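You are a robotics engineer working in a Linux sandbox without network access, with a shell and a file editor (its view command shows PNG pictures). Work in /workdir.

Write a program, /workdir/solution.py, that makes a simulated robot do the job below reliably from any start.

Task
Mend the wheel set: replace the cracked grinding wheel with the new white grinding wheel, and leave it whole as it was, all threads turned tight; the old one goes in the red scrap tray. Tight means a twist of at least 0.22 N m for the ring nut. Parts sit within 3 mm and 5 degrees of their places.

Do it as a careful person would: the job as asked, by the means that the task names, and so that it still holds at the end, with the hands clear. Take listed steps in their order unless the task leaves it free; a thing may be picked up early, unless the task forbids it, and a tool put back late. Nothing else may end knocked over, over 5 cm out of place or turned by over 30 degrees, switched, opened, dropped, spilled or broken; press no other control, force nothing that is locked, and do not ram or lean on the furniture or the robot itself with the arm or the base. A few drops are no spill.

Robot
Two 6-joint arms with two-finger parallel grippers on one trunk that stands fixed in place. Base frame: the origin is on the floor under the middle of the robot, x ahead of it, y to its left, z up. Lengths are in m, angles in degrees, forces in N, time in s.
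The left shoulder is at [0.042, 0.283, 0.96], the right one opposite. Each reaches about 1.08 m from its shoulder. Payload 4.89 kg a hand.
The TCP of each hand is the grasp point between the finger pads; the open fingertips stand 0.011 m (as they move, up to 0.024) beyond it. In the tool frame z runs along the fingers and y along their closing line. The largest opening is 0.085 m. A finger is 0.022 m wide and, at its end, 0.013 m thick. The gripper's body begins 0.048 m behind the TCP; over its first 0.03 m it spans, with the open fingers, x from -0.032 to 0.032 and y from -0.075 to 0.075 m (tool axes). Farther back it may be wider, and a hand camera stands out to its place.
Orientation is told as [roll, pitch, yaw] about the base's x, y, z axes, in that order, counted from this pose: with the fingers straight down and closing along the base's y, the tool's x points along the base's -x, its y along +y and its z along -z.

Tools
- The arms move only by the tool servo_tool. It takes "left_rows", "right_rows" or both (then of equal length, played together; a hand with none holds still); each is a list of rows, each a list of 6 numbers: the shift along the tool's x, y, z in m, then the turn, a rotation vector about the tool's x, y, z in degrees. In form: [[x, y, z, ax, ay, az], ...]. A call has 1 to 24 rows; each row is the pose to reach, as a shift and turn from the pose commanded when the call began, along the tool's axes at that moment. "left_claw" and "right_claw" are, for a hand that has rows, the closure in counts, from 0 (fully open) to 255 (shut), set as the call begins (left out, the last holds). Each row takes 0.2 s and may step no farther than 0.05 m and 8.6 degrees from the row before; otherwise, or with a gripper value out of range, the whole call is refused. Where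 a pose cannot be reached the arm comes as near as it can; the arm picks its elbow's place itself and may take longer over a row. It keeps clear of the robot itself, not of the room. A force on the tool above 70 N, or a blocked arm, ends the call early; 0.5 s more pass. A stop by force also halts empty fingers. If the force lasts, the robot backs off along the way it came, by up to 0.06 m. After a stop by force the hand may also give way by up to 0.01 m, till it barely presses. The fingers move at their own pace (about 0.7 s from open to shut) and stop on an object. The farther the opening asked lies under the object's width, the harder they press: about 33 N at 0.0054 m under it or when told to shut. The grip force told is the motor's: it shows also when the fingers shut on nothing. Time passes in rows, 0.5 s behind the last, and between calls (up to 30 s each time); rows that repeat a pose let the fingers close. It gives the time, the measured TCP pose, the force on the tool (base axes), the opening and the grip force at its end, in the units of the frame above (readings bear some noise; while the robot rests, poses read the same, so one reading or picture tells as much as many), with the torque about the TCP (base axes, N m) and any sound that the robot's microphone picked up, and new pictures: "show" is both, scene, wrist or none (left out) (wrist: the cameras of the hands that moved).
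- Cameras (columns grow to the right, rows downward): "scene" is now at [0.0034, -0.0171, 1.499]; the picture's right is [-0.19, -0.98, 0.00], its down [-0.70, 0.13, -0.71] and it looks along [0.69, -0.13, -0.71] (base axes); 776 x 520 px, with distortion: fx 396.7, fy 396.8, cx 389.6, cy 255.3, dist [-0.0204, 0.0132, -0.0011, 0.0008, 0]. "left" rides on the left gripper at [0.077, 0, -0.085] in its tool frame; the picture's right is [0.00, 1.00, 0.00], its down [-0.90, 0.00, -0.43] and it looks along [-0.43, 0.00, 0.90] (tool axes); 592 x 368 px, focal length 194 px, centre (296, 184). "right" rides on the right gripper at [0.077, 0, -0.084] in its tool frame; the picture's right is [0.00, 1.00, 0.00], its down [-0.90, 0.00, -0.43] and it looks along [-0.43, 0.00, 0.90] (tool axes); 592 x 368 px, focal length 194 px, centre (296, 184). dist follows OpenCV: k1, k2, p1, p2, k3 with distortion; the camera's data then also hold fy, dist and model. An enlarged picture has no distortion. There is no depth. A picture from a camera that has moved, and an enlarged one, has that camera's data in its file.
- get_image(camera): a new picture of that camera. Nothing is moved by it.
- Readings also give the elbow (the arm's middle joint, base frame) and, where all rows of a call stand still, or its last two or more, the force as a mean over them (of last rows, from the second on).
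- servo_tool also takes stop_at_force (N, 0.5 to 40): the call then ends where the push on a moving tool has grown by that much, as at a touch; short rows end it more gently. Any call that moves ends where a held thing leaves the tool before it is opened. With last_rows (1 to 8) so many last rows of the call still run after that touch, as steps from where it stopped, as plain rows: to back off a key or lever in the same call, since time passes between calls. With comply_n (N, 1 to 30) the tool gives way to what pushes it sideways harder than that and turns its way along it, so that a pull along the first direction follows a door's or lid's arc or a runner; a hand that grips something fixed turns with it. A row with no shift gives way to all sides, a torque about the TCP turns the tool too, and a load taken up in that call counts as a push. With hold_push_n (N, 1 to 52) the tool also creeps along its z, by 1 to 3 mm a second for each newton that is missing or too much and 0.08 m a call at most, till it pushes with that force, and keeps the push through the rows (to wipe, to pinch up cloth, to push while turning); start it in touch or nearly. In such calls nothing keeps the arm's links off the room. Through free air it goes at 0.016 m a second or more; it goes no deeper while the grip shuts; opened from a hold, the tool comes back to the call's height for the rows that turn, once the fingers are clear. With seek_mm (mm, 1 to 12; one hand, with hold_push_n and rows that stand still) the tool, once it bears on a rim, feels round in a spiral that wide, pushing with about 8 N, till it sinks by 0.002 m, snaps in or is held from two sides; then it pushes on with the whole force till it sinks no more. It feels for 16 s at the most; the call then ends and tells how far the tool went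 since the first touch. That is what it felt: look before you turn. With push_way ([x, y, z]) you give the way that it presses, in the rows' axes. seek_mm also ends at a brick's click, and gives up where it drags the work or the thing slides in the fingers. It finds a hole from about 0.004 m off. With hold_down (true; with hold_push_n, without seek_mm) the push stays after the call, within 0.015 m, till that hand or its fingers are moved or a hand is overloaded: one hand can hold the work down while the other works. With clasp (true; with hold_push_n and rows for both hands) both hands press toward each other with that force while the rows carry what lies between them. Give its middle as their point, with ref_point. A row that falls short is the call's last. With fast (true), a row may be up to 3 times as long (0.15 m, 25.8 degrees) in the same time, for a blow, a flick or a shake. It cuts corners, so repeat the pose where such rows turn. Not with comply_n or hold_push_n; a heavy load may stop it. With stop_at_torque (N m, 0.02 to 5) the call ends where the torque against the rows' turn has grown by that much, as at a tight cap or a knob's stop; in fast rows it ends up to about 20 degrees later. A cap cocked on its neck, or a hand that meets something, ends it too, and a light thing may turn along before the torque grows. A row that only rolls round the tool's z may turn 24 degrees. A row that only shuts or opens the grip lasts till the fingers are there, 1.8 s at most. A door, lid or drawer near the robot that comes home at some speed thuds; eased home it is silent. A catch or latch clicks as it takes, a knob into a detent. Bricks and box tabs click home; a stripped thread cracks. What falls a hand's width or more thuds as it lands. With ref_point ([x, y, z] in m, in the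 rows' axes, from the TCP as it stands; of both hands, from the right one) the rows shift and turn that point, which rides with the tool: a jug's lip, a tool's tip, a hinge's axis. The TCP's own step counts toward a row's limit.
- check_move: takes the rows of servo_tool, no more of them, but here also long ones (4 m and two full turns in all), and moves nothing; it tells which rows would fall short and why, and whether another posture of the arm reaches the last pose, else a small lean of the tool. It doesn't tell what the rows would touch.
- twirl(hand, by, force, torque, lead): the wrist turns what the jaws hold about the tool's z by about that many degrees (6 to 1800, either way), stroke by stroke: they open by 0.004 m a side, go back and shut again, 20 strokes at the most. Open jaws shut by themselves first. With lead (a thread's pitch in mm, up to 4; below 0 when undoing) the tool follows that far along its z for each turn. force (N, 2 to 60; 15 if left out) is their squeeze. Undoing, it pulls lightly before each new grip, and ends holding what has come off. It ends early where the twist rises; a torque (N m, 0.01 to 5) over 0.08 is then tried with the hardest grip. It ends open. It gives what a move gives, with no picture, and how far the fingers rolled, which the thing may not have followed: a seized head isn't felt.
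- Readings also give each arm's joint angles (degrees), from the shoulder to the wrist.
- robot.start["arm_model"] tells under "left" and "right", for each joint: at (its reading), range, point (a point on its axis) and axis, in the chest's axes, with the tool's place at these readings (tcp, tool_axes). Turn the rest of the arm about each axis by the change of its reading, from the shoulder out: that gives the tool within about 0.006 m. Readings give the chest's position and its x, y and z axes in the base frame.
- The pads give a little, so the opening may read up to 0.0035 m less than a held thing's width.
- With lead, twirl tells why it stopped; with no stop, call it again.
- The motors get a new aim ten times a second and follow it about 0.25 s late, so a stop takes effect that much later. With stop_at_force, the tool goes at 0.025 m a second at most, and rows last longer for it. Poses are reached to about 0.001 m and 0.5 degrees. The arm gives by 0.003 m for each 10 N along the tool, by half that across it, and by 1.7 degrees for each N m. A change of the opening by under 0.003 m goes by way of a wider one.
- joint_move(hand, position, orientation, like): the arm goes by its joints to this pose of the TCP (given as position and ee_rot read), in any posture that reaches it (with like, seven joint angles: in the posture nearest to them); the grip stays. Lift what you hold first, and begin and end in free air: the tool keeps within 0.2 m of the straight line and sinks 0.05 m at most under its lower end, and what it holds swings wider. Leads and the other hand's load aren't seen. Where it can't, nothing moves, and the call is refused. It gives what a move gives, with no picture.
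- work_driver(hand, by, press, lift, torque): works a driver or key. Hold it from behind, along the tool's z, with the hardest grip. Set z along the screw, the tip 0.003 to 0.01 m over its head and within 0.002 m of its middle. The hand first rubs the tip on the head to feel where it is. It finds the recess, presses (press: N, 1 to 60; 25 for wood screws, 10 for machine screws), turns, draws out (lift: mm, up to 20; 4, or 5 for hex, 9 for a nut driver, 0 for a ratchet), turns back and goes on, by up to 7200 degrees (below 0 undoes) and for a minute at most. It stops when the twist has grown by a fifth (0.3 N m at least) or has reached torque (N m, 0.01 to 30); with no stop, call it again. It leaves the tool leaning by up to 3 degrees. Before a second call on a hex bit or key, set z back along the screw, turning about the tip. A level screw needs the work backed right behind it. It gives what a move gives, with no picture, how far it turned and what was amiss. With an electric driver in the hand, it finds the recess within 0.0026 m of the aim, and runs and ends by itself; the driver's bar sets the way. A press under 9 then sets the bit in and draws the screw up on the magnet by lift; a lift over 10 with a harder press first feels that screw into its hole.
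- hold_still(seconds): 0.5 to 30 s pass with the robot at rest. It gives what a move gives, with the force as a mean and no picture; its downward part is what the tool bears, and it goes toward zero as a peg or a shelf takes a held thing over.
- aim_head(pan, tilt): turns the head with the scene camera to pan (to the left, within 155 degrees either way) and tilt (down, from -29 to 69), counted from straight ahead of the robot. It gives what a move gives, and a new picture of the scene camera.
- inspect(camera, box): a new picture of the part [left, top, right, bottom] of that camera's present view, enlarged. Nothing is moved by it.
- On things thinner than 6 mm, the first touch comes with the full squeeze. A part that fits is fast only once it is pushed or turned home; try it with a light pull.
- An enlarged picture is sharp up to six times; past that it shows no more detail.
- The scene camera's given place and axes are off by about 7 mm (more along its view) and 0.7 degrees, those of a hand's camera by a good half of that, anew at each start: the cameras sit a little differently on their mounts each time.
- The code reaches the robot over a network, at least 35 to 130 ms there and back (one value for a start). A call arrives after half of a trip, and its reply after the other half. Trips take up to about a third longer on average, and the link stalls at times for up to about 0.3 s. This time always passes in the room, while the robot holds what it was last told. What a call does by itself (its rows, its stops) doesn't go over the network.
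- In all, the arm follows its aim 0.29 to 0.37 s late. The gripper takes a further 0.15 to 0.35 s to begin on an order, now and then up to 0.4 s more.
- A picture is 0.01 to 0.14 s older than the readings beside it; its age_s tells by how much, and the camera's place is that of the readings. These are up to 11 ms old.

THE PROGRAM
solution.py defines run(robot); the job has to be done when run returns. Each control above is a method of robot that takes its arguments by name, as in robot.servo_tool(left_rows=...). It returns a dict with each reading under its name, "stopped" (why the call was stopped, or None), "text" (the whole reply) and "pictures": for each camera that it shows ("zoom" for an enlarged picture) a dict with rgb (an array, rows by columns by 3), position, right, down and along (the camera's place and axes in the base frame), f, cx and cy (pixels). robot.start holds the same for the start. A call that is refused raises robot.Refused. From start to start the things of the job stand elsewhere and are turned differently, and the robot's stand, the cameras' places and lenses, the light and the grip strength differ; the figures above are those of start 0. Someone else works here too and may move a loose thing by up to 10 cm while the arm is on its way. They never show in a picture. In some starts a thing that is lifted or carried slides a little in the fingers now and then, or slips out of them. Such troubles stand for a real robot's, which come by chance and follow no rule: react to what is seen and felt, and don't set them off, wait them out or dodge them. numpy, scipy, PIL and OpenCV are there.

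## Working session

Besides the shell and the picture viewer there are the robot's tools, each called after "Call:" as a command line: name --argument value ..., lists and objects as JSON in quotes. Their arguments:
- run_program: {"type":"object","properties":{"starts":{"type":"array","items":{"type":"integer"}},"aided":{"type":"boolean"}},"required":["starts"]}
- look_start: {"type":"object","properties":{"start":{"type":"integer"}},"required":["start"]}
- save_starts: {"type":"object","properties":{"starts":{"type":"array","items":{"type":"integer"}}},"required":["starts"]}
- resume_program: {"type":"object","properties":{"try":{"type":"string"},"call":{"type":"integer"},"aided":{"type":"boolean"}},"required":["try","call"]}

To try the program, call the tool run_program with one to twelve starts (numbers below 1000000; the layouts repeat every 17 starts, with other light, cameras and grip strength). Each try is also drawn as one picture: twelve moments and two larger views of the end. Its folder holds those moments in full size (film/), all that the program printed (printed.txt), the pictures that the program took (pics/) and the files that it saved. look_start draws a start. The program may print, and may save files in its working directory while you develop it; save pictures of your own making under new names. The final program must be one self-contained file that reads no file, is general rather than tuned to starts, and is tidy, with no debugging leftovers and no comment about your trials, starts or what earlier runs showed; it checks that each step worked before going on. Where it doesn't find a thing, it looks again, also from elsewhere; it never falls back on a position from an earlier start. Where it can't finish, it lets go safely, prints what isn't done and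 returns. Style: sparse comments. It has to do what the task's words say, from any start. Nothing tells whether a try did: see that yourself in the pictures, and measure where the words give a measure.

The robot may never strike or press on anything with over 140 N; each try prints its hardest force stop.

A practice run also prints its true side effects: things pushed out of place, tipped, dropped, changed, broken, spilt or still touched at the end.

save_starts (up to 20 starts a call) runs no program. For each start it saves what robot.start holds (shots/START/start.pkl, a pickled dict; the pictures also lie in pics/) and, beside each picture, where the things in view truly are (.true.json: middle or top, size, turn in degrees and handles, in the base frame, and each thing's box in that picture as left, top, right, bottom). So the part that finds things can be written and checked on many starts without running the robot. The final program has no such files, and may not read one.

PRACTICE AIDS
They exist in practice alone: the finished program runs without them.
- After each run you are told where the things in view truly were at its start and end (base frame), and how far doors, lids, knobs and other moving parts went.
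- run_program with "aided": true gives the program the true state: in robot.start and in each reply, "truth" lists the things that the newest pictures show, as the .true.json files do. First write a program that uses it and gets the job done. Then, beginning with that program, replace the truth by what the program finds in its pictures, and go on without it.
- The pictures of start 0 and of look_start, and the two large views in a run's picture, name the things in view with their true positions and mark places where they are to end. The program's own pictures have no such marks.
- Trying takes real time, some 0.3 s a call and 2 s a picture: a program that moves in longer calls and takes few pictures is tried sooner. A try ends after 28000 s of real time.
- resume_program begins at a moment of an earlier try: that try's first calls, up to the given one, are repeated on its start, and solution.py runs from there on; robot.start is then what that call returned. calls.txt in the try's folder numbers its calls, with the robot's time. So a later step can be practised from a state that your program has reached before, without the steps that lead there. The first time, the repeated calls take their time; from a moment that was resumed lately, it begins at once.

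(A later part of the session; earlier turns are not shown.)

View /workdir/start0/pics/000_scene.png

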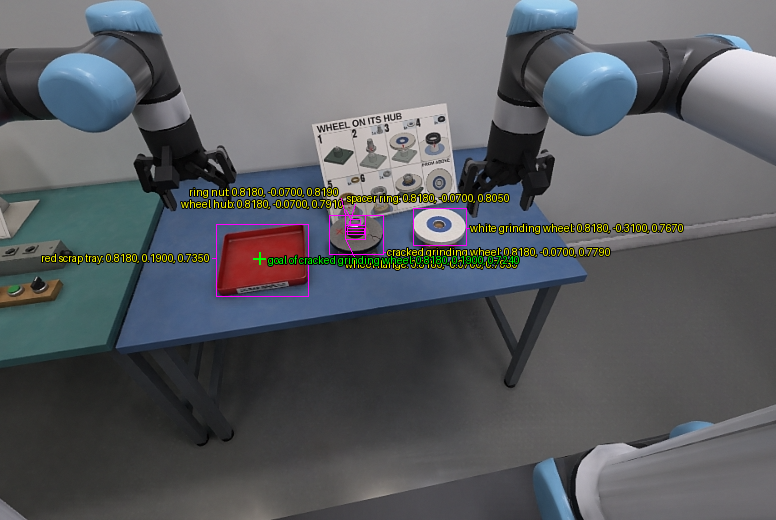

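```bash
cd /workdir; cat runs/014_start3/printed.txt | cut -c1-330; echo; grep -n -i -B6 -A6 "spacer" runs/013_start13/printed.txt | cut -c1-260 | head -90
```

```text
beside 18.8 gap 0.1870 l z 0.7746 F [0. 0. 0.] g 0.0 w 0.0604 r z 0.7844 F [-0. -0.  1.] g 0.1 w 0.0604 
pos squeeze 21.4 gap 0.1699 l z 0.7741 F [-14.  21.   0.] g 6.3 w 0.0613 r z 0.7850 F [ 14. -20.  -1.] g 1.9 w 0.0610 
to [ 0.868 -0.31   0.85 ] 25.5 gap 0.1696 l z 0.8525 F [-18.  23.  -4.] g 6.7 w 0.0613 r z 0.8667 F [ 17. -23.  -1.] g 2.8 w 0.0612 
      T None white grinding wheel [0.869, -0.312, 0.848] -91.0 3
to [ 0.868 -0.07   0.85 ] 30.1 gap 0.1694 l z 0.8553 F [-4. 21. -3.] g 6.6 w 0.0613 r z 0.8629 F [  3. -21.  -3.] g 4.4 w 0.0619 
      T None white grinding wheel [0.868, -0.07, 0.848] -120.0 0
to [ 0.868 -0.31   0.85 ] 34.7 gap 0.1696 l z 0.8541 F [-13.  18.  -3.] g 6.9 w 0.0619 r z 0.8673 F [ 14. -19.  -1.] g 5.0 w 0.0619 
      T None white grinding wheel [0.871, -0.311, 0.85] -91.0 3
to [ 0.868 -0.31   0.772] 38.7 gap 0.1692 l z 0.7760 F [-16.  22.  -4.] g 7.4 w 0.0619 r z 0.7917 F [ 16. -22.  -1.] g 5.0 w 0.0619 
      T None white grinding wheel [0.87, -0.311, 0.773] -91.0 4
to [ 0.868 -0.31   0.767] 40.3 gap 0.1694 l z 0.7735 F [-16.  20.  -2.] g 7.5 w 0.0619 r z 0.7859 F [ 16. -20.  -1.] g 5.2 w 0.0619 
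      T None white grinding wheel [0.869, -0.312, 0.769] -91.0 2
open 42.6 gap 0.1715 l z 0.7758 F [0. 0. 0.] g 0.1 w 0.0594 r z 0.7815 F [-0.  0. -0.] g 0.1 w 0.0597 stopped in row 8 (left hand): the held thing left the tool; the commanded pose is now the measured one
open 44.9 gap 0.1953 l z 0.7747 F [ 1. -1.  1.] g 0.0 w 0.0594 r z 0.7830 F [ 0.  0. -1.] g 0.0 w 0.0602 
      T None white grinding wheel [0.867, -0.309, 0.767] -90.0 0
beside 60.5 gap 0.1879 l z 0.7764 F [-0.  0.  0.] g 0.1 w 0.0594 r z 0.7830 F [ 0. -0. -0.] g 0.1 w 0.0603 
clasp squeeze 62.5 gap 0.1742 l z 0.7761 F [-0. -0. -0.] g 0.1 w 0.0594 r z 0.7829 F [-0. -0. -0.] g 0.1 w 0.0603 
clasp 65.6 gap 0.1701 l z 0.7744 F [-14.  19.   0.] g 5.4 w 0.0616 r z 0.7858 F [ 13. -18.  -0.] g 1.9 w 0.0614 
, tilt: [-6.0, 43.1]
to [ 0.867 -0.309  0.85 ] 69.6 gap 0.1696 l z 0.8545 F [-15.  21.  -3.] g 5.4 w 0.0613 r z 0.8673 F [ 15. -21.  -1.] g 3.0 w 0.0614 
      T None white grinding wheel [0.868, -0.31, 0.849] -89.0 2
to [ 0.868 -0.07   0.85 ] 71.3 gap 0.1703 l z 0.8560 F [-0. -2.  0.] g 0.1 w 0.0592 r z 0.8648 F [-0. -2. -0.] g 0.0 w 0.0603 stopped in row 5 (left hand): the held thing left the tool; the commanded pose is now the measured one
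      T None white grinding wheel [0.871, -0.266, 0.769] -99.0 31
open 97.7 gap 0.1964 l z 0.8588 F [0. 0. 0.] g 0.0 w 0.0592 r z 0.8665 F [1. 0. 0.] g 0.0 w 0.0607 
open 98.7 gap 0.1960 l z 0.8591 F [-0.  0.  0.] g 0.0 w 0.0592 r z 0.8665 F [ 0. -0.  0.] g 0.0 w 0.0607 
      T None white grinding wheel [0.881, -0.251, 0.755] -102.0 22

4-pull 5 rise 0.0027 l 137.6 p [0.868, 0.0297, 0.845] r [-0.1, 0.1, 120.0] F [0.1, 0.4, -1.4] T [0.0, 0.02, 0.0] w 0.0503 g 31.4  
5-nut off l 138.9 p [0.8691, 0.0305, 0.8557] r [-0.1, 0.1, 120.0] F [-0.8, 0.0, -2.2] T [0.02, -0.01, 0.02] w 0.0503 g 31.6  
6-      T None ring nut [0.868, 0.029, 0.84] 148.0 0
7-over spot l 146.0 p [0.7089, 0.1494, 0.7482] r [-0.2, 0.1, -0.1] F [0.3, -0.5, -1.9] T [0.03, 0.0, -0.01] w 0.0497 g 30.8  
8-parked l 147.7 p [0.7078, 0.1492, 0.7433] r [-0.1, 0.0, -0.1] F [0.1, 0.2, 0.1] T [0.05, -0.04, 0.02] w 0.0497 g 30.9 stopped in row 5 (left hand): the force on the tool changed by as much 
9-      T None ring nut [0.708, 0.149, 0.727] 144.0 0
10:gripped spacer ring l 160.8 p [0.8679, 0.0295, 0.8244] r [-0.1, 0.0, -0.1] F [-0.1, 0.2, 0.3] T [-0.02, 0.01, -0.01] w 0.0439 g 31.0  
11-lifted l 163.3 p [0.8677, 0.0297, 0.8546] r [-0.1, 0.0, -0.1] F [0.1, -0.1, -0.5] T [-0.01, -0.03, 0.03] w 0.0439 g 31.9  
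12:      T None spacer ring [0.868, 0.03, 0.836] -87.0 0
13-over spot l 167.3 p [0.7068, 0.0291, 0.75] r [-0.1, 0.0, -0.1] F [0.2, -0.1, -0.8] T [-0.04, 0.01, -0.01] w 0.0439 g 31.6  
14-parked l 168.9 p [0.7079, 0.0291, 0.7445] r [-0.2, 0.0, -0.1] F [0.6, -0.1, 1.0] T [-0.01, 0.01, -0.02] w 0.0439 g 32.1 stopped in row 5 (left hand): the force on the tool changed by as much 
15:      T None spacer ring [0.708, 0.029, 0.725] -87.0 0
16-gripped wheel flange l 181.5 p [0.8683, 0.0295, 0.8095] r [0.0, 0.3, 0.3] F [0.3, -0.3, -0.0] T [0.04, -0.03, -0.02] w 0.0538 g 31.7  
17-lifted l 184.6 p [0.8686, 0.0301, 0.8536] r [0.0, 0.3, 0.3] F [-0.1, 0.2, -1.3] T [0.0, 0.04, 0.0] w 0.0538 g 31.9  
18-      T None wheel flange [0.868, 0.03, 0.838] -87.0 0
19-over spot l 188.8 p [0.708, -0.0916, 0.7491] r [0.0, 0.3, 0.3] F [0.4, -0.3, -1.7] T [0.02, 0.01, 0.0] w 0.0538 g 31.8  
20-parked l 190.6 p [0.7093, -0.0914, 0.7423] r [0.0, 0.2, 0.3] F [-0.4, -0.8, 0.1] T [0.04, -0.02, -0.01] w 0.0538 g 31.6 stopped in row 6 (left hand): the force on the tool changed by as much 
21-      T None wheel flange [0.709, -0.091, 0.726] -87.0 0
--
56-gripped wheel flange l 296.4 p [0.7157, -0.0885, 0.7431] r [0.1, -0.2, -0.4] F [0.1, 0.0, -0.1] T [0.02, -0.01, -0.02] w 0.0536 g 31.1  
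57-over hub l 304.3 p [0.8671, 0.0297, 0.8519] r [0.0, -0.1, 0.1] F [-0.3, 0.1, -0.8] T [-0.01, 0.0, 0.01] w 0.0536 g 31.2  
58-      T None wheel flange [0.867, 0.03, 0.835] -86.0 0
59-  in hand [-0.0001  0.0003 -0.0169] 0
60-set l 308.6 p [0.8676, 0.0296, 0.8099] r [0.1, -0.2, 0.1] F [-0.1, -0.1, 0.2] T [0.04, -0.03, 0.02] w 0.0536 g 31.5 stopped in row 16 (left hand): the force on the tool changed by as muc 
61-      T None wheel flange [0.868, 0.029, 0.793] -86.0 0
62:gripped spacer ring l 322.5 p [0.7073, 0.0288, 0.7446] r [0.0, 0.2, -0.2] F [-0.2, -0.1, 0.0] T [0.0, -0.01, 0.0] w 0.0438 g 30.7  
63-over hub l 325.4 p [0.7238, 0.0286, 0.8591] r [0.0, 0.1, -0.3] F [-2.4, -0.1, 2.1] T [0.02, -0.18, 0.01] w 0.0001 g 20.9 stopped in row 3 (left hand): the held thing left the tool; the comman 
64:      T None spacer ring [0.697, 0.078, 0.725] 42.0 180
65-      T None ring nut [0.707, 0.151, 0.727] 143.0 0
66:gripped spacer ring l 336.0 p [0.697, 0.0779, 0.7445] r [-0.2, 0.0, 0.1] F [-0.0, -0.2, -0.2] T [-0.02, -0.03, -0.03] w 0.0431 g 31.3  
67-over hub l 343.7 p [0.8677, 0.0296, 0.8521] r [-0.2, 0.0, 0.1] F [-0.1, -1.0, -0.9] T [0.0, -0.02, -0.03] w 0.0431 g 31.5  
68:      T None spacer ring [0.867, 0.029, 0.833] 42.0 180
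69-  in hand [-0.0007 -0.0006 -0.0191] 180
70-set l 346.7 p [0.8689, 0.0297, 0.8243] r [-0.1, 0.0, -0.4] F [-1.6, 1.4, 4.8] T [0.04, 0.01, -0.04] w 0.0431 g 31.3  
71:      T None spacer ring [0.868, 0.03, 0.805] 43.0 180
72-gripped ring nut l 360.6 p [0.7084, 0.1513, 0.7427] r [-0.2, 0.0, 0.1] F [0.1, -0.1, 0.2] T [0.01, 0.0, 0.03] w 0.0494 g 31.7  
73-over hub l 368.4 p [0.8675, 0.0302, 0.8513] r [0.2, 0.1, 0.1] F [-0.5, 0.3, -1.4] T [-0.01, 0.03, 0.04] w 0.0494 g 32.0  
74-      T None ring nut [0.867, 0.03, 0.836] 143.0 0
75-  in hand [-0.0005 -0.0002 -0.0153] 0
76-set l 370.3 p [0.8678, 0.0303, 0.8413] r [0.0, 0.0, 0.1] F [0.2, 0.1, -2.1] T [-0.06, -0.04, 0.0] w 0.0491 g 30.9 stopped in row 6 (left hand): the force on the tool changed by as much 
77-press l 371.6 p [0.8678, 0.0303, 0.8413] r [0.0, 0.0, 0.1] F [-0.8, 0.1, 1.0] T [-0.08, -0.01, -0.02] w 0.0491 g 31.1  
```

```bash
cd /workdir; ls shots/0 shots/0/pics; python3 -c "
import json
for t in json.load(open('shots/0/pics/000_scene.true.json')) if True else []: print(t)
" 2>/dev/null | cut -c1-400; cat dev/kin.py
```

```text
shots/0:
pics
start.pkl

shots/0/pics:
000_left.json
000_left.png
000_left.true.json
000_right.json
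000_right.png
000_right.true.json
000_scene.json
000_scene.png
000_scene.true.json
time_s
things
import pickle, numpy as np
from scipy.optimize import least_squares
from base import *
S=pickle.load(open('/workdir/shots/0/start.pkl','rb')); M=S['arm_model']
J=[0,1,3,4,5,6]
def fk(h,q,pts=False):
    m=M[h]; R=np.eye(3); t=np.zeros(3); P=[]
    for j,a in zip(J,q):
        ax=np.array(m['axis'][j]); ax/=np.linalg.norm(ax); p=np.array(m['point'][j])
        P.append(R@p+t+[0,0,.96])
        r=rv(ax*(a-m['at'][j])); t=t+R@(p-r@p); R=R@r
    T=(R@np.array(m['tcp'])+t+[0,0,.96], R@np.array(m['tool_axes']).T)
    return (T,P) if pts else T
def ik(h,p,R,q0=None):
    m=M[h]; q0=np.array([m['at'][j] for j in J]) if q0 is None else q0
    def f(q):
        a,b=fk(h,q); return np.r_[(a-p)*1000,rvec(b.T@R)*3]
    s=least_squares(f,q0); return s.x,np.linalg.norm(s.fun)
def clasp_pose(c,az,beta,w,r=0.075):
    u=np.array([np.cos(np.radians(az)),np.sin(np.radians(az)),0]); b=np.radians(beta)
    z=-u*np.sin(b)-Z*np.cos(b); x=-u*np.cos(b)+Z*np.sin(b); y=np.cross(z,x)
    edge=c+u*np.sqrt(r*r-w*w/4)
    return edge-z*tip(w)-x*0.011, np.c_[x,y,z]
if __name__=='__main__':
    for name,c,phi,bl,br in [('hub',(0.868,-0.12),0,15,15),('hub',(0.868,0.08),0,15,15),('hub',(0.718,-0.12),0,15,15),('stage',(0.56,0.08),0,15,15),
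       ('white',(0.868,-0.31),30,40,15),('white',(0.868,-0.31),30,35,35),('white',(0.868,-0.31),20,45,15),('white',(0.868,-0.36),30,45,15),('white',(0.768,-0.36),30,40,15),('white',(0.718,-0.16),30,40,15),('hub',(0.868,0.08),0,40,15)]:
        c=np.array([*c,0.77]); out=[]
        for h,az,be in (('left',90+phi,bl),('right',-90+phi,br)):
            p,R=clasp_pose(c,az,be,0.06); q0=np.array([25,50,60,110,90,115. if h=='left' else -65]);
            if h=='right': q0[5]=115
            q,e=ik(h,p,R,q0); out.append((np.round(q).astype(int).tolist(),round(e,1)))
        print(name,c[:2],phi,bl,br,out)
```

```bash
cd /workdir; python3 -c "
import json
for t in json.load(open('shots/0/pics/000_scene.true.json'))['things']: print(t)
" | cut -c1-420; cat dev/mont.py; python3 -c "
import pickle,cv2,numpy as np
S=pickle.load(open('runs/013_start13/shots.pkl','rb'))
for i,s in enumerate(S): print(i,s['tag'],s['cam'],end=' | ')
sel=[s for s in S if s['tag'] in ('above white grinding wheel','lifted white grinding wheel','over white grinding wheel','beside white grinding wheel')]
ims=[cv2.imdecode(s['pic']['jpg'],1) for s in sel][:6]
cv2.imwrite('/tmp/m.png',np.vstack([np.hstack(ims[i:i+2]) for i in range(0,6,2)]))
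"; sed -n 22,56p runs/013_start13/printed.txt | cut -c1-150
```

```text
{'name': 'wheel hub', 'centre': [0.818, -0.07, 0.791], 'size': [0.054, 0.054, 0.058], 'yaw': -90.0, 'tilt': 0, 'foot_top_z': [0.762, 0.82], 'box': [350, 219, 360, 224]}
{'name': 'white grinding wheel', 'centre': [0.818, -0.31, 0.767], 'size': [0.15, 0.15, 0.015], 'yaw': -90.0, 'tilt': 0, 'foot_top_z': [0.76, 0.775], 'box': [413, 208, 466, 245]}
{'name': 'wheel flange', 'centre': [0.818, -0.07, 0.793], 'size': [0.054, 0.054, 0.013], 'yaw': -90.0, 'tilt': 0, 'foot_top_z': [0.787, 0.8], 'box': [345, 225, 365, 239]}
{'name': 'spacer ring', 'centre': [0.818, -0.07, 0.805], 'size': [0.044, 0.044, 0.011], 'yaw': -90.0, 'tilt': 0, 'foot_top_z': [0.8, 0.811], 'box': [347, 228, 364, 234]}
{'name': 'ring nut', 'centre': [0.818, -0.07, 0.819], 'size': [0.05, 0.05, 0.015], 'yaw': -90.0, 'tilt': 0, 'foot_top_z': [0.811, 0.826], 'box': [345, 215, 365, 231]}
{'name': 'cracked grinding wheel', 'centre': [0.818, -0.07, 0.779], 'size': [0.15, 0.15, 0.015], 'yaw': -90.0, 'tilt': 0, 'foot_top_z': [0.772, 0.787], 'box': [329, 215, 383, 254]}
{'name': 'wheel scrap', 'top': [0.818, 0.19, 0.724], 'size': [0.224, 0.214], 'yaw': -90.0}
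{'name': 'red scrap tray', 'centre': [0.818, 0.19, 0.735], 'size': [0.23, 0.22, 0.03], 'yaw': -90.0, 'tilt': 0, 'foot_top_z': [0.72, 0.75], 'box': [216, 224, 308, 296]}
import sys
from PIL import Image, ImageDraw
out=sys.argv[1]; cols=int(sys.argv[2]); sc=float(sys.argv[3]); fs=sys.argv[4:]
ims=[Image.open(f).convert('RGB') for f in fs]
ims=[i.resize((int(i.width*sc),int(i.height*sc)),Image.LANCZOS) for i in ims]
w=max(i.width for i in ims);h=max(i.height for i in ims)
W=Image.new('RGB',(w*cols,h*((len(ims)+cols-1)//cols)))
for j,im in enumerate(ims):
    ImageDraw.Draw(im).text((3,3),'/'.join(fs[j].split('/')[-3::2]),fill=(255,255,0))
    W.paste(im,((j%cols)*w,(j//cols)*h))
W.save(out)
0 ready scene | 1 calib right | 2 calib right | 3 calib right | 4 calib right | 5 calib left | 6 calib left | 7 calib left | 8 calib left | 9 held ring nut left | 10 parked ring nut left | 11 on hub spacer ring left | 12 held spacer ring left | 13 parked spacer ring left | 14 on hub wheel flange left | 15 held wheel flange left | 16 parked wheel flange left | 17 stripped scene | 18 above cracked grinding wheel left | 19 above cracked grinding wheel right | 20 beside cracked grinding wheel right | 21 lifted cracked grinding wheel right | 22 over cracked grinding wheel left | 23 over cracked grinding wheel right | 24 left cracked grinding wheel right | 25 bare scene | 26 above white grinding wheel left | 27 above white grinding wheel right | 28 beside white grinding wheel left | 29 lifted white grinding wheel left | 30 over white grinding wheel left | 31 over white grinding wheel right | 32 left white grinding wheel left | 33 wheel on scene | 34 fetch wheel flange left | 35 around wheel flange left | 36 over hub wheel flange left | 37 lost scene | 38 fetch wheel flange left | 39 around wheel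 flange left | 40 over hub wheel flange left | 41 seated wheel flange left | 42 fetch spacer ring left | 43 around spacer ring left | 44 over hub spacer ring left | 45 lost scene | 46 fetch spacer ring left | 47 around spacer ring left | 48 over hub spacer ring left | 49 seated spacer ring left | 50 fetch ring nut left | 51 around ring nut left | 52 over hub ring nut left | 53 snug left | 54 tight left | 55 end scene | squeeze l 207.7 p [0.8685, 0.113, 0.7965] r [0.1, 14.6, 90.1] F [-2.0, 12.7, -0.5] T [0.17, -0.04, -0.19] w 0.0608 g 1.4  
squeeze r 207.7 p [0.868, -0.0574, 0.789] r [0.0, 39.7, -89.9] F [0.6, -13.2, 0.2] T [-0.09, -0.01, -0.08] w 0.061 g 1.6  
lift l 211.0 p [0.868, 0.1128, 0.8537] r [0.2, 14.4, 90.1] F [-0.8, 14.4, -2.4] T [0.25, 0.04, -0.21] w 0.0608 g 1.5  
lift r 211.0 p [0.8678, -0.0577, 0.8463] r [0.0, 39.5, -89.8] F [0.8, -14.5, -2.5] T [-0.13, -0.04, 0.01] w 0.0612 g 2.5  
      T None cracked grinding wheel [0.868, 0.03, 0.837] -87.0 0
over l 216.2 p [0.9086, 0.3622, 0.8534] r [0.0, 14.3, 60.0] F [6.6, 12.8, -0.1] T [0.16, -0.18, -0.17] w 0.0615 g 3.5  
over r 216.2 p [0.8232, 0.2157, 0.8463] r [-0.3, 39.5, -120.1] F [-7.0, -12.1, 0.1] T [-0.1, 0.12, 0.05] w 0.0622 g 5.4  
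      T None cracked grinding wheel [0.867, 0.291, 0.837] -117.0 1
low l 221.8 p [0.9079, 0.3641, 0.7602] r [0.0, 14.2, 60.1] F [7.5, 13.3, 0.0] T [0.19, -0.14, -0.16] w 0.0615 g 3.7  
low r 221.8 p [0.8228, 0.2172, 0.7494] r [-0.3, 39.4, -120.0] F [-7.6, -13.1, 0.2] T [-0.11, 0.11, 0.13] w 0.0622 g 5.8  
down l 223.8 p [0.9087, 0.3633, 0.7548] r [0.0, 14.2, 60.1] F [7.0, 12.8, 0.1] T [0.2, -0.15, -0.14] w 0.0615 g 3.7  
down r 223.8 p [0.8233, 0.2166, 0.7451] r [-0.2, 39.4, -120.0] F [-7.3, -13.3, -0.1] T [-0.18, 0.11, 0.1] w 0.0622 g 5.8  
open l 227.0 p [0.913, 0.3675, 0.7557] r [0.1, 14.7, 60.1] F [-0.7, -0.8, 0.0] T [0.02, -0.02, 0.01] w 0.0604 g 0.1  
open r 227.0 p [0.8208, 0.2082, 0.7466] r [0.0, 39.7, -120.0] F [-0.5, 3.2, 1.6] T [-0.03, -0.05, 0.06] w 0.0599 g 0.1  
      T None cracked grinding wheel [0.866, 0.286, 0.731] -118.0 0
      T None red scrap tray [0.867, 0.285, 0.735] -90.0 0
squeeze l 245.4 p [0.8245, -0.1342, 0.7755] r [0.1, 39.8, 120.1] F [-5.5, 10.4, 0.6] T [0.05, 0.01, -0.11] w 0.0611 g 2.0  
squeeze r 245.4 p [0.9097, -0.2814, 0.7841] r [-0.1, 14.5, -60.0] F [5.7, -8.7, -1.4] T [-0.09, -0.07, 0.09] w 0.0603 g 0.7  
lift l 249.2 p [0.8249, -0.1351, 0.8447] r [0.2, 39.5, 120.1] F [-6.7, 11.4, -2.4] T [0.11, 0.07, -0.15] w 0.0611 g 2.3  
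lift r 249.2 p [0.91, -0.2822, 0.8537] r [-0.1, 14.4, -60.0] F [6.8, -11.4, -2.2] T [-0.15, -0.1, 0.13] w 0.0603 g 1.4  
      T None white grinding wheel [0.869, -0.211, 0.837] -91.0 0
over l 254.0 p [0.8688, 0.1173, 0.8464] r [-0.3, 39.4, 89.9] F [0.7, 12.5, -2.6] T [0.11, 0.01, -0.05] w 0.0617 g 4.4  
over r 254.0 p [0.8695, -0.0527, 0.8538] r [0.1, 14.3, -89.7] F [-0.8, -12.0, -2.6] T [-0.18, 0.05, 0.22] w 0.0608 g 1.7  
      T None white grinding wheel [0.869, 0.03, 0.837] -121.0 0
low l 258.5 p [0.868, 0.1174, 0.7916] r [-0.2, 39.4, 90.0] F [1.0, 11.2, -2.4] T [0.14, 0.01, -0.03] w 0.0617 g 4.6  
low r 258.5 p [0.8686, -0.0523, 0.7993] r [0.2, 14.3, -89.7] F [-1.1, -11.1, -2.6] T [-0.17, -0.01, 0.2] w 0.0608 g 1.0  
down l 260.4 p [0.8681, 0.1176, 0.7886] r [-0.3, 39.5, 89.9] F [0.5, 10.7, -1.0] T [0.07, -0.02, -0.05] w 0.0617 g 4.3  
down r 260.4 p [0.869, -0.0525, 0.7958] r [0.2, 14.4, -89.6] F [-2.5, -11.6, 0.6] T [-0.17, 0.02, 0.31] w 0.061 g 2.8  
open l 263.6 p [0.8676, 0.1261, 0.7881] r [-0.3, 39.9, 89.9] F [0.4, -0.3, -0.1] T [0.01, -0.01, 0.01] w 0.0604 g 0.0  
open r 263.6 p [0.8674, -0.0596, 0.7969] r [0.1, 14.9, -89.9] F [0.1, 0.4, -0.5] T [-0.02, -0.01, -0.01] w 0.0605 g 0.0  
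      T None white grinding wheel [0.868, 0.03, 0.779] -120.0 0
gripped wheel flange l 283.8 p [0.7095, -0.0905, 0.7428] r [0.0, 0.0, 0.1] F [0.0, -0.0, 0.0] T [0.01, 0.04, -0.01] w 0.0538 g 32.2  
over hub l 286.1 p [0.7092, -0.0897, 0.8548] r [-0.2, -0.1, 0.1] F [-0.1, 0.4, -0.2] T [-0.05, 0.03, -0.02] w 0.0 g 24.4 stopped in row 6 (left hand):
      T None wheel flange [0.716, -0.088, 0.726] -86.0 0
gripped wheel flange l 296.4 p [0.7157, -0.0885, 0.7431] r [0.1, -0.2, -0.4] F [0.1, 0.0, -0.1] T [0.02, -0.01, -0.02] w 0.0536 g 31.1  
```

View /tmp/m.png

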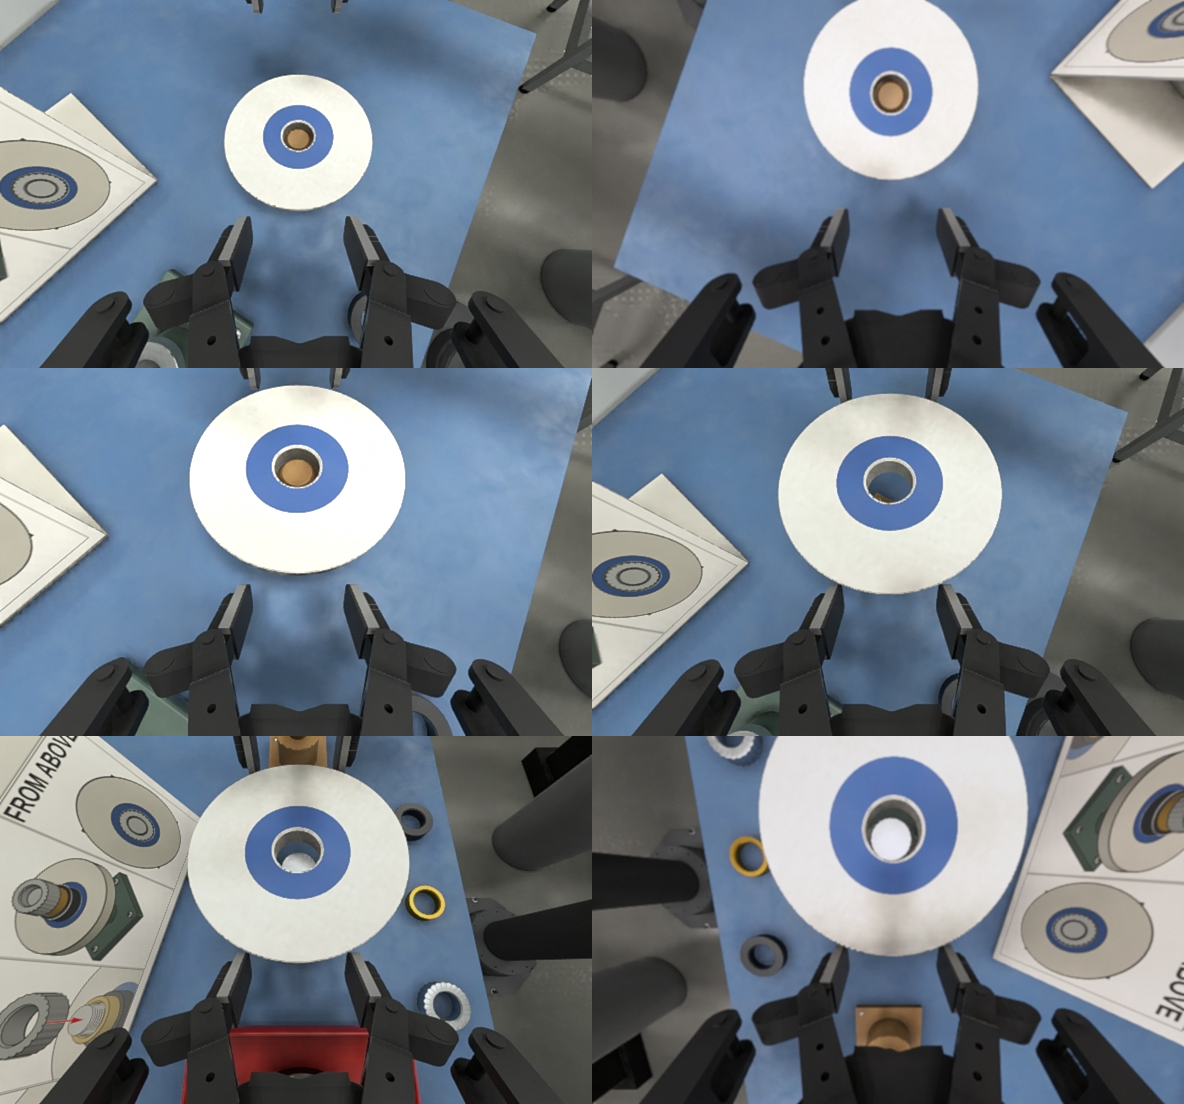

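```bash
cd /workdir; python3 -c "
import pickle,cv2,numpy as np
S=pickle.load(open('runs/013_start13/shots.pkl','rb'))
print({k:(v if k!='jpg' else 0) for k,v in S[0]['pic'].items()}); print({k:(v if k!='jpg' else 0) for k,v in S[1]['pic'].items()})
def im(i,box=(146,60,446,300),s=1.3):
    a=cv2.imdecode(S[i]['pic']['jpg'],1)[box[1]:box[3],box[0]:box[2]]; return cv2.resize(a,(390,312),interpolation=cv2.INTER_CUBIC)
b=(146,110,446,350)
L=[im(1),im(7),im(9,b),im(10,b),im(14,b),im(15,b),im(18),im(34,b),im(25,(280,150,500,326))]
cv2.imwrite('/tmp/m.png',np.vstack([np.hstack(L[i:i+3]) for i in range(0,9,3)]))
"
```

```text
{'position': array([0.0037, 0.0036, 1.5081]), 'right': array([ 0.0406, -0.9992,  0.    ]), 'down': array([-0.6672, -0.0271, -0.7444]), 'along': array([ 0.7438,  0.0303, -0.6677]), 'f': 411.0, 'cx': 389.6, 'cy': 255.3, 'fy': 411.1, 'dist': array([-0.0204,  0.0132, -0.0011,  0.0008,  0.    ]), 'model': 'radial', 'age_s': 0.112, 'jpg': 0}
{'position': array([ 0.7305, -0.0056,  0.9936]), 'right': array([-1.7e-03,  1.0e+00,  4.0e-04]), 'down': array([0.9022, 0.0013, 0.4313]), 'along': array([ 0.4313,  0.0012, -0.9022]), 'f': 194.0, 'cx': 296.0, 'cy': 184.0, 'age_s': 0.115, 'jpg': 0}
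```

View /tmp/m.png

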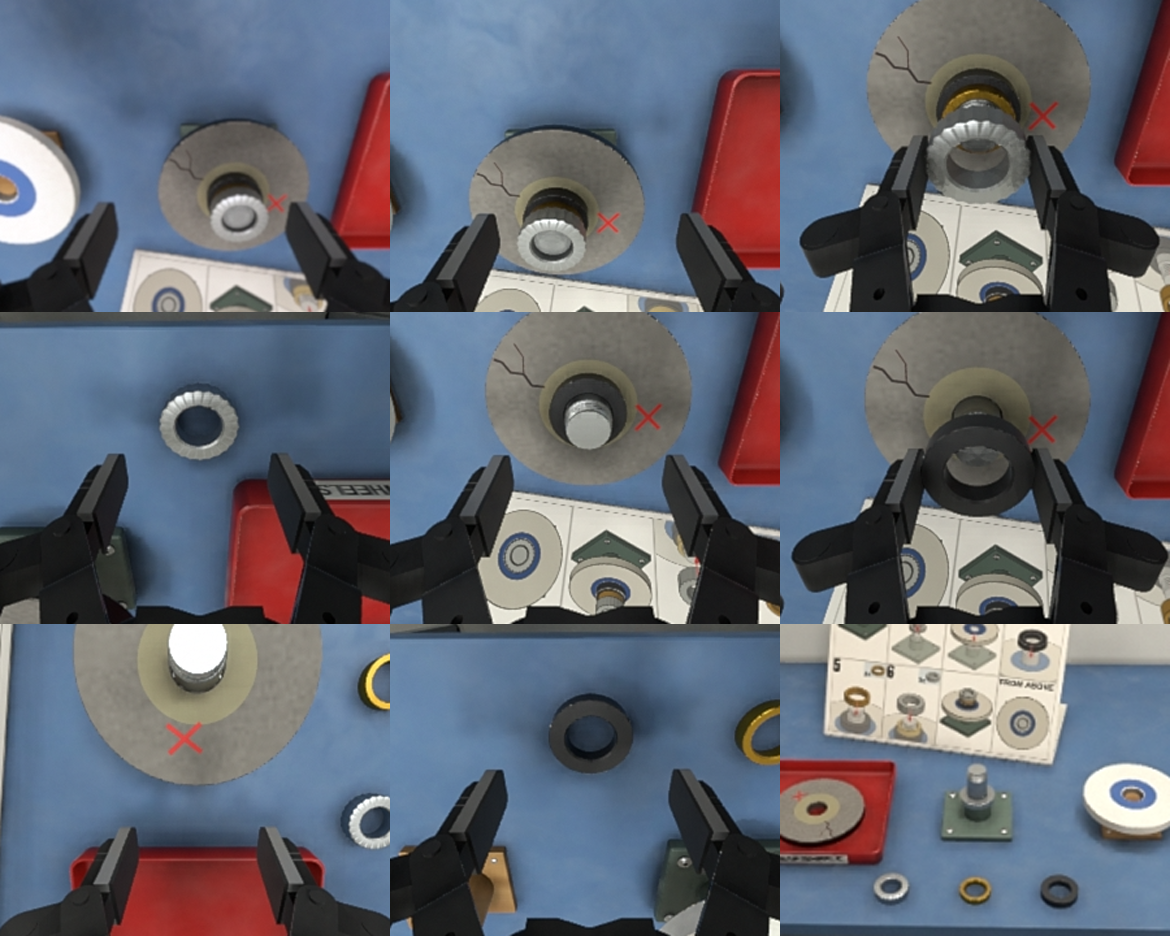

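```bash
cd /workdir; cat > /tmp/col.py <<'E'
import pickle,json,numpy as np,cv2
def proj(p,P):
    R=np.c_[p['right'],p['down'],p['along']]; l=(P-p['position'])@R; xy=l[:,:2]/l[:,2:]
    return xy*p['f']+[p['cx'],p['cy']]
rows=[]
for s in range(17):
    S=pickle.load(open(f'shots/{s}/start.pkl','rb')); T={t['name']:t for t in json.load(open(f'shots/{s}/pics/000_scene.true.json'))['things']}
    out=[]
    for cam in ('scene','left','right'):
        p=S['pictures'][cam]; im=p['rgb'].astype(float)+1
        u=np.log(im[...,2]/im[...,0]); w=np.log(im[...,2]/im[...,1])
        b=im[(u>0.3)&(w>0.1)&(im.sum(2)>100)]; bm=np.median(b,0)
        n=im[(np.abs(u)<0.3)&(np.abs(w)<0.2)&(im.sum(2)>200)&(im.max(2)<250)]; nu=np.median(np.log(n[:,[0,2]]/n[:,[1]]),0)
        out.append('%s bench %s uv %s neutral %s'%(cam[0],bm.astype(int),np.log(bm[[0,2]]/bm[1]).round(2),nu.round(2)))
    print(s,' | '.join(out))
E
python3 /tmp/col.py
```

```text
0 s bench [ 75  97 128] uv [-0.26  0.28] neutral [0.01 0.01] | l bench [ 83 107 143] uv [-0.25  0.29] neutral [-0.01  0.  ] | r bench [ 88 113 154] uv [-0.25  0.31] neutral [0.   0.02]
1 s bench [ 99 129 168] uv [-0.26  0.26] neutral [0.   0.01] | l bench [ 95 126 164] uv [-0.28  0.26] neutral [-0.03 -0.01] | r bench [ 89 119 158] uv [-0.29  0.28] neutral [-0.05  0.01]
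2 s bench [ 86 106 133] uv [-0.21  0.23] neutral [ 0.05 -0.06] | l bench [ 87 108 132] uv [-0.22  0.2 ] neutral [ 0.03 -0.08] | r bench [ 78  98 126] uv [-0.23  0.25] neutral [ 0.03 -0.05]
3 s bench [ 98 125 151] uv [-0.24  0.19] neutral [ 0.02 -0.09] | l bench [115 139 165] uv [-0.19  0.17] neutral [ 0.06 -0.11] | r bench [117 147 179] uv [-0.23  0.2 ] neutral [ 0.04 -0.1 ]
4 s bench [103 132 163] uv [-0.25  0.21] neutral [ 0.01 -0.04] | l bench [121 151 184] uv [-0.22  0.2 ] neutral [ 0.01 -0.07] | r bench [108 135 162] uv [-0.22  0.18] neutral [ 0.03 -0.1 ]
5 s bench [ 84 106 129] uv [-0.23  0.2 ] neutral [ 0.03 -0.08] | l bench [ 88 109 133] uv [-0.21  0.2 ] neutral [ 0.03 -0.1 ] | r bench [ 77  98 121] uv [-0.24  0.21] neutral [ 0.02 -0.09]
6 s bench [ 71  97 126] uv [-0.31  0.26] neutral [-0.04 -0.04] | l bench [ 82 101 125] uv [-0.21  0.21] neutral [ 0.04 -0.1 ] | r bench [ 76  94 119] uv [-0.21  0.24] neutral [ 0.05 -0.08]
7 s bench [ 68  84 103] uv [-0.21  0.2 ] neutral [ 0.05 -0.1 ] | l bench [104 125 153] uv [-0.18  0.2 ] neutral [ 0.05 -0.1 ] | r bench [ 90 107 131] uv [-0.17  0.2 ] neutral [ 0.08 -0.12]
8 s bench [ 76  97 119] uv [-0.24  0.2 ] neutral [ 0.03 -0.06] | l bench [ 87 112 143] uv [-0.25  0.24] neutral [ 0.   -0.06] | r bench [ 68  88 113] uv [-0.26  0.25] neutral [ 0.02 -0.06]
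9 s bench [ 77  95 117] uv [-0.21  0.21] neutral [ 0.06 -0.07] | l bench [ 98 118 145] uv [-0.19  0.21] neutral [ 0.02 -0.06] | r bench [ 74  93 117] uv [-0.23  0.23] neutral [ 0.03 -0.08]
10 s bench [106 138 176] uv [-0.26  0.24] neutral [ 0.   -0.02] | l bench [101 126 152] uv [-0.22  0.19] neutral [ 0.03 -0.1 ] | r bench [107 138 168] uv [-0.25  0.2 ] neutral [ 0.01 -0.09]
11 s bench [101 129 160] uv [-0.24  0.22] neutral [ 0.02 -0.06] | l bench [ 96 119 145] uv [-0.21  0.2 ] neutral [ 0.03 -0.1 ] | r bench [ 96 115 140] uv [-0.18  0.2 ] neutral [ 0.08 -0.11]
12 s bench [ 87 110 138] uv [-0.23  0.23] neutral [ 0.03 -0.06] | l bench [ 93 117 149] uv [-0.23  0.24] neutral [ 0.02 -0.06] | r bench [ 94 119 154] uv [-0.24  0.26] neutral [ 0.01 -0.04]
13 s bench [103 129 158] uv [-0.23  0.2 ] neutral [ 0.03 -0.08] | l bench [ 91 118 148] uv [-0.26  0.23] neutral [-0.01 -0.07] | r bench [105 133 170] uv [-0.24  0.25] neutral [ 0.03 -0.04]
14 s bench [ 89 120 154] uv [-0.3   0.25] neutral [-0.03 -0.02] | l bench [ 94 126 161] uv [-0.29  0.25] neutral [-0.05 -0.04] | r bench [ 95 124 158] uv [-0.27  0.24] neutral [-0.01 -0.03]
15 s bench [ 79 103 128] uv [-0.27  0.22] neutral [ 0.04 -0.05] | l bench [ 97 119 144] uv [-0.2   0.19] neutral [ 0.05 -0.1 ] | r bench [101 122 150] uv [-0.19  0.21] neutral [ 0.06 -0.09]
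16 s bench [ 69  93 123] uv [-0.3   0.28] neutral [-0.03  0.  ] | l bench [ 92 119 157] uv [-0.26  0.28] neutral [ 0.   -0.02] | r bench [ 73  96 129] uv [-0.27  0.3 ] neutral [-0.01 -0.01]
```

```bash
cd /workdir; cat > /tmp/col2.py <<'E'
import pickle,json,numpy as np,cv2
np.set_printoptions(precision=2,suppress=True,linewidth=200)
def proj(p,P):
    R=np.c_[p['right'],p['down'],p['along']]; l=(P-p['position'])@R; xy=l[:,:2]/l[:,2:]
    return xy*p['f']+[p['cx'],p['cy']]
tiles=[]
for st in (13,3,6):
    S=pickle.load(open(f'runs/013_start{st}/shots.pkl','rb'))
    for s in S:
        for tag,n,R in (('parked ring nut','ring nut',.04),('parked spacer ring','spacer ring',.04),('parked wheel flange','wheel flange',.04),('above cracked grinding wheel','cracked grinding wheel',.09),('above white grinding wheel','white grinding wheel',.09)):
            if s['tag']!=tag or (s['cam']=='right' and 'above' in tag): continue
            im=cv2.imdecode(s['pic']['jpg'],1)[...,::-1].astype(np.float32)+4
            u=np.log(im[...,2]/im[...,0]); w=np.log(im[...,2]/im[...,1])
            bm=np.median(im[(u>0.3)&(w>0.1)&(im.sum(2)>100)],0)
            t=s['truth'][n]; g=np.linspace(-R,R,200); X,Y=np.meshgrid(g,g)
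            px=proj(s['pic'],np.c_[t['centre'][0]-Y.ravel(),t['centre'][1]-X.ravel(),np.full(X.size,t['foot_top_z'][1])]).reshape(200,200,2).astype(np.float32)
            W=cv2.remap(im,px[...,0],px[...,1],cv2.INTER_LINEAR); tiles.append(np.clip(W-4,0,255).astype(np.uint8)[...,::-1])
            L=np.log(W/bm); l=L.mean(2); a=L[...,0]-L[...,1]; b=L[...,2]-L[...,1]; r=np.hypot(X,Y)
            m=(r>0.018)&(r<0.021) if R<.05 else (r>0.04)&(r<0.07)
            print(st,n[:8],'l',np.percentile(l[m],[15,50,85]),'r-g',np.percentile(a[m],[15,50,85]),'b-g',np.percentile(b[m],[15,50,85]))
while len(tiles)%5: tiles.append(tiles[0]*0)
cv2.imwrite('/tmp/m.png',np.vstack([np.hstack(tiles[i:i+5]) for i in range(0,len(tiles),5)]))
E
python3 /tmp/col2.py
```

```text
13 ring nut l [0.15 0.25 0.57] r-g [0.23 0.24 0.24] b-g [-0.28 -0.26 -0.24]
13 spacer r l [-0.65 -0.28 -0.12] r-g [0.4  0.46 0.49] b-g [-1.3  -1.14 -0.85]
13 wheel fl l [-0.92 -0.77 -0.62] r-g [0.22 0.24 0.25] b-g [-0.26 -0.25 -0.24]
13 cracked  l [0.01 0.1  0.14] r-g [nan nan nan] b-g [nan nan nan]
13 white gr l [0.63 0.64 0.66] r-g [0.24 0.25 0.25] b-g [-0.28 -0.28 -0.27]
3 ring nut l [-0.03  0.14  0.21] r-g [0.24 0.25 0.26] b-g [-0.28 -0.27 -0.25]
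3 spacer r l [-0.56 -0.31 -0.15] r-g [0.34 0.47 0.51] b-g [-1.35 -1.05 -0.54]
3 wheel fl l [-1.29 -0.86 -0.7 ] r-g [0.18 0.24 0.26] b-g [-0.26 -0.25 -0.15]
3 cracked  l [-0.06  0.1   0.13] r-g [nan nan nan] b-g [nan nan nan]
3 white gr l [0.59 0.62 0.63] r-g [0.19 0.2  0.22] b-g [-0.25 -0.23 -0.22]
6 ring nut l [-0.84  0.04  0.2 ] r-g [0.06 0.21 0.24] b-g [-0.28 -0.23 -0.03]
6 spacer r l [-0.64 -0.32 -0.22] r-g [0.02 0.08 0.48] b-g [-1.13 -0.05 -0.01]
6 wheel fl l [-0.79 -0.72 -0.64] r-g [0.03 0.21 0.24] b-g [-0.26 -0.21 -0.03]
6 cracked  l [-0.11  0.09  0.16] r-g [nan nan nan] b-g [nan nan nan]
6 white gr l [0.69 0.7  0.72] r-g [0.23 0.24 0.24] b-g [-0.28 -0.28 -0.27]/tmp/col2.py:18: RuntimeWarning: divide by zero encountered in log
  L=np.log(W/bm); l=L.mean(2); a=L[...,0]-L[...,1]; b=L[...,2]-L[...,1]; r=np.hypot(X,Y)
/tmp/col2.py:18: RuntimeWarning: invalid value encountered in subtract
  L=np.log(W/bm); l=L.mean(2); a=L[...,0]-L[...,1]; b=L[...,2]-L[...,1]; r=np.hypot(X,Y)
```

View /tmp/m.png

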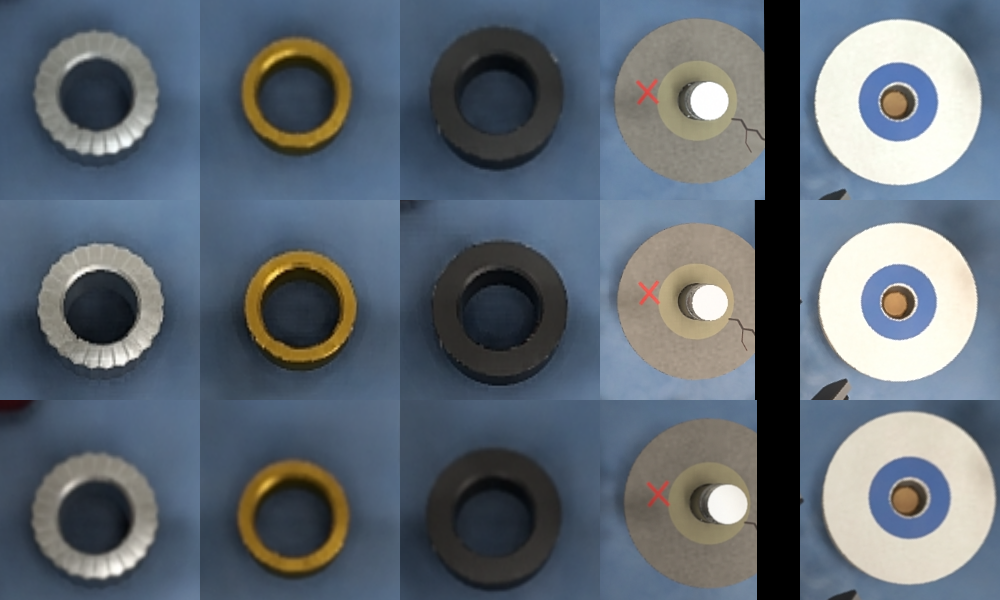

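```bash
cd /workdir; python3 -c "
import pickle,cv2,numpy as np
L=[]
for st in (3,6):
  S=pickle.load(open(f'runs/013_start{st}/shots.pkl','rb'))
  L.append(cv2.imdecode(S[0]['pic']['jpg'],1))
cv2.imwrite('/tmp/m.png',np.hstack(L))
"; grep -l zoom runs/*/pics/* -r 2>/dev/null | head -3; ls runs/*/pics/*zoom* | head -3; cat $(ls runs/*/pics/*zoom*.json | head -1); grep -h -A3 -i "check_move" runs/*/calls.txt | head -8 | cut -c1-300
```

```text
runs/002_start4/pics/001_zoom.json
runs/002_start4/pics/001_zoom.png
runs/002_start4/pics/002_zoom.json
{"position": [-0.0001, 0.0049, 1.5015], "right": [0.0566, -0.9984, 0.0], "down": [-0.7201, -0.0408, -0.6927], "along": [0.6916, 0.0392, -0.7213], "f": 1885.0, "cx": 270.3, "cy": 307.3, "age_s": 0.04}
```

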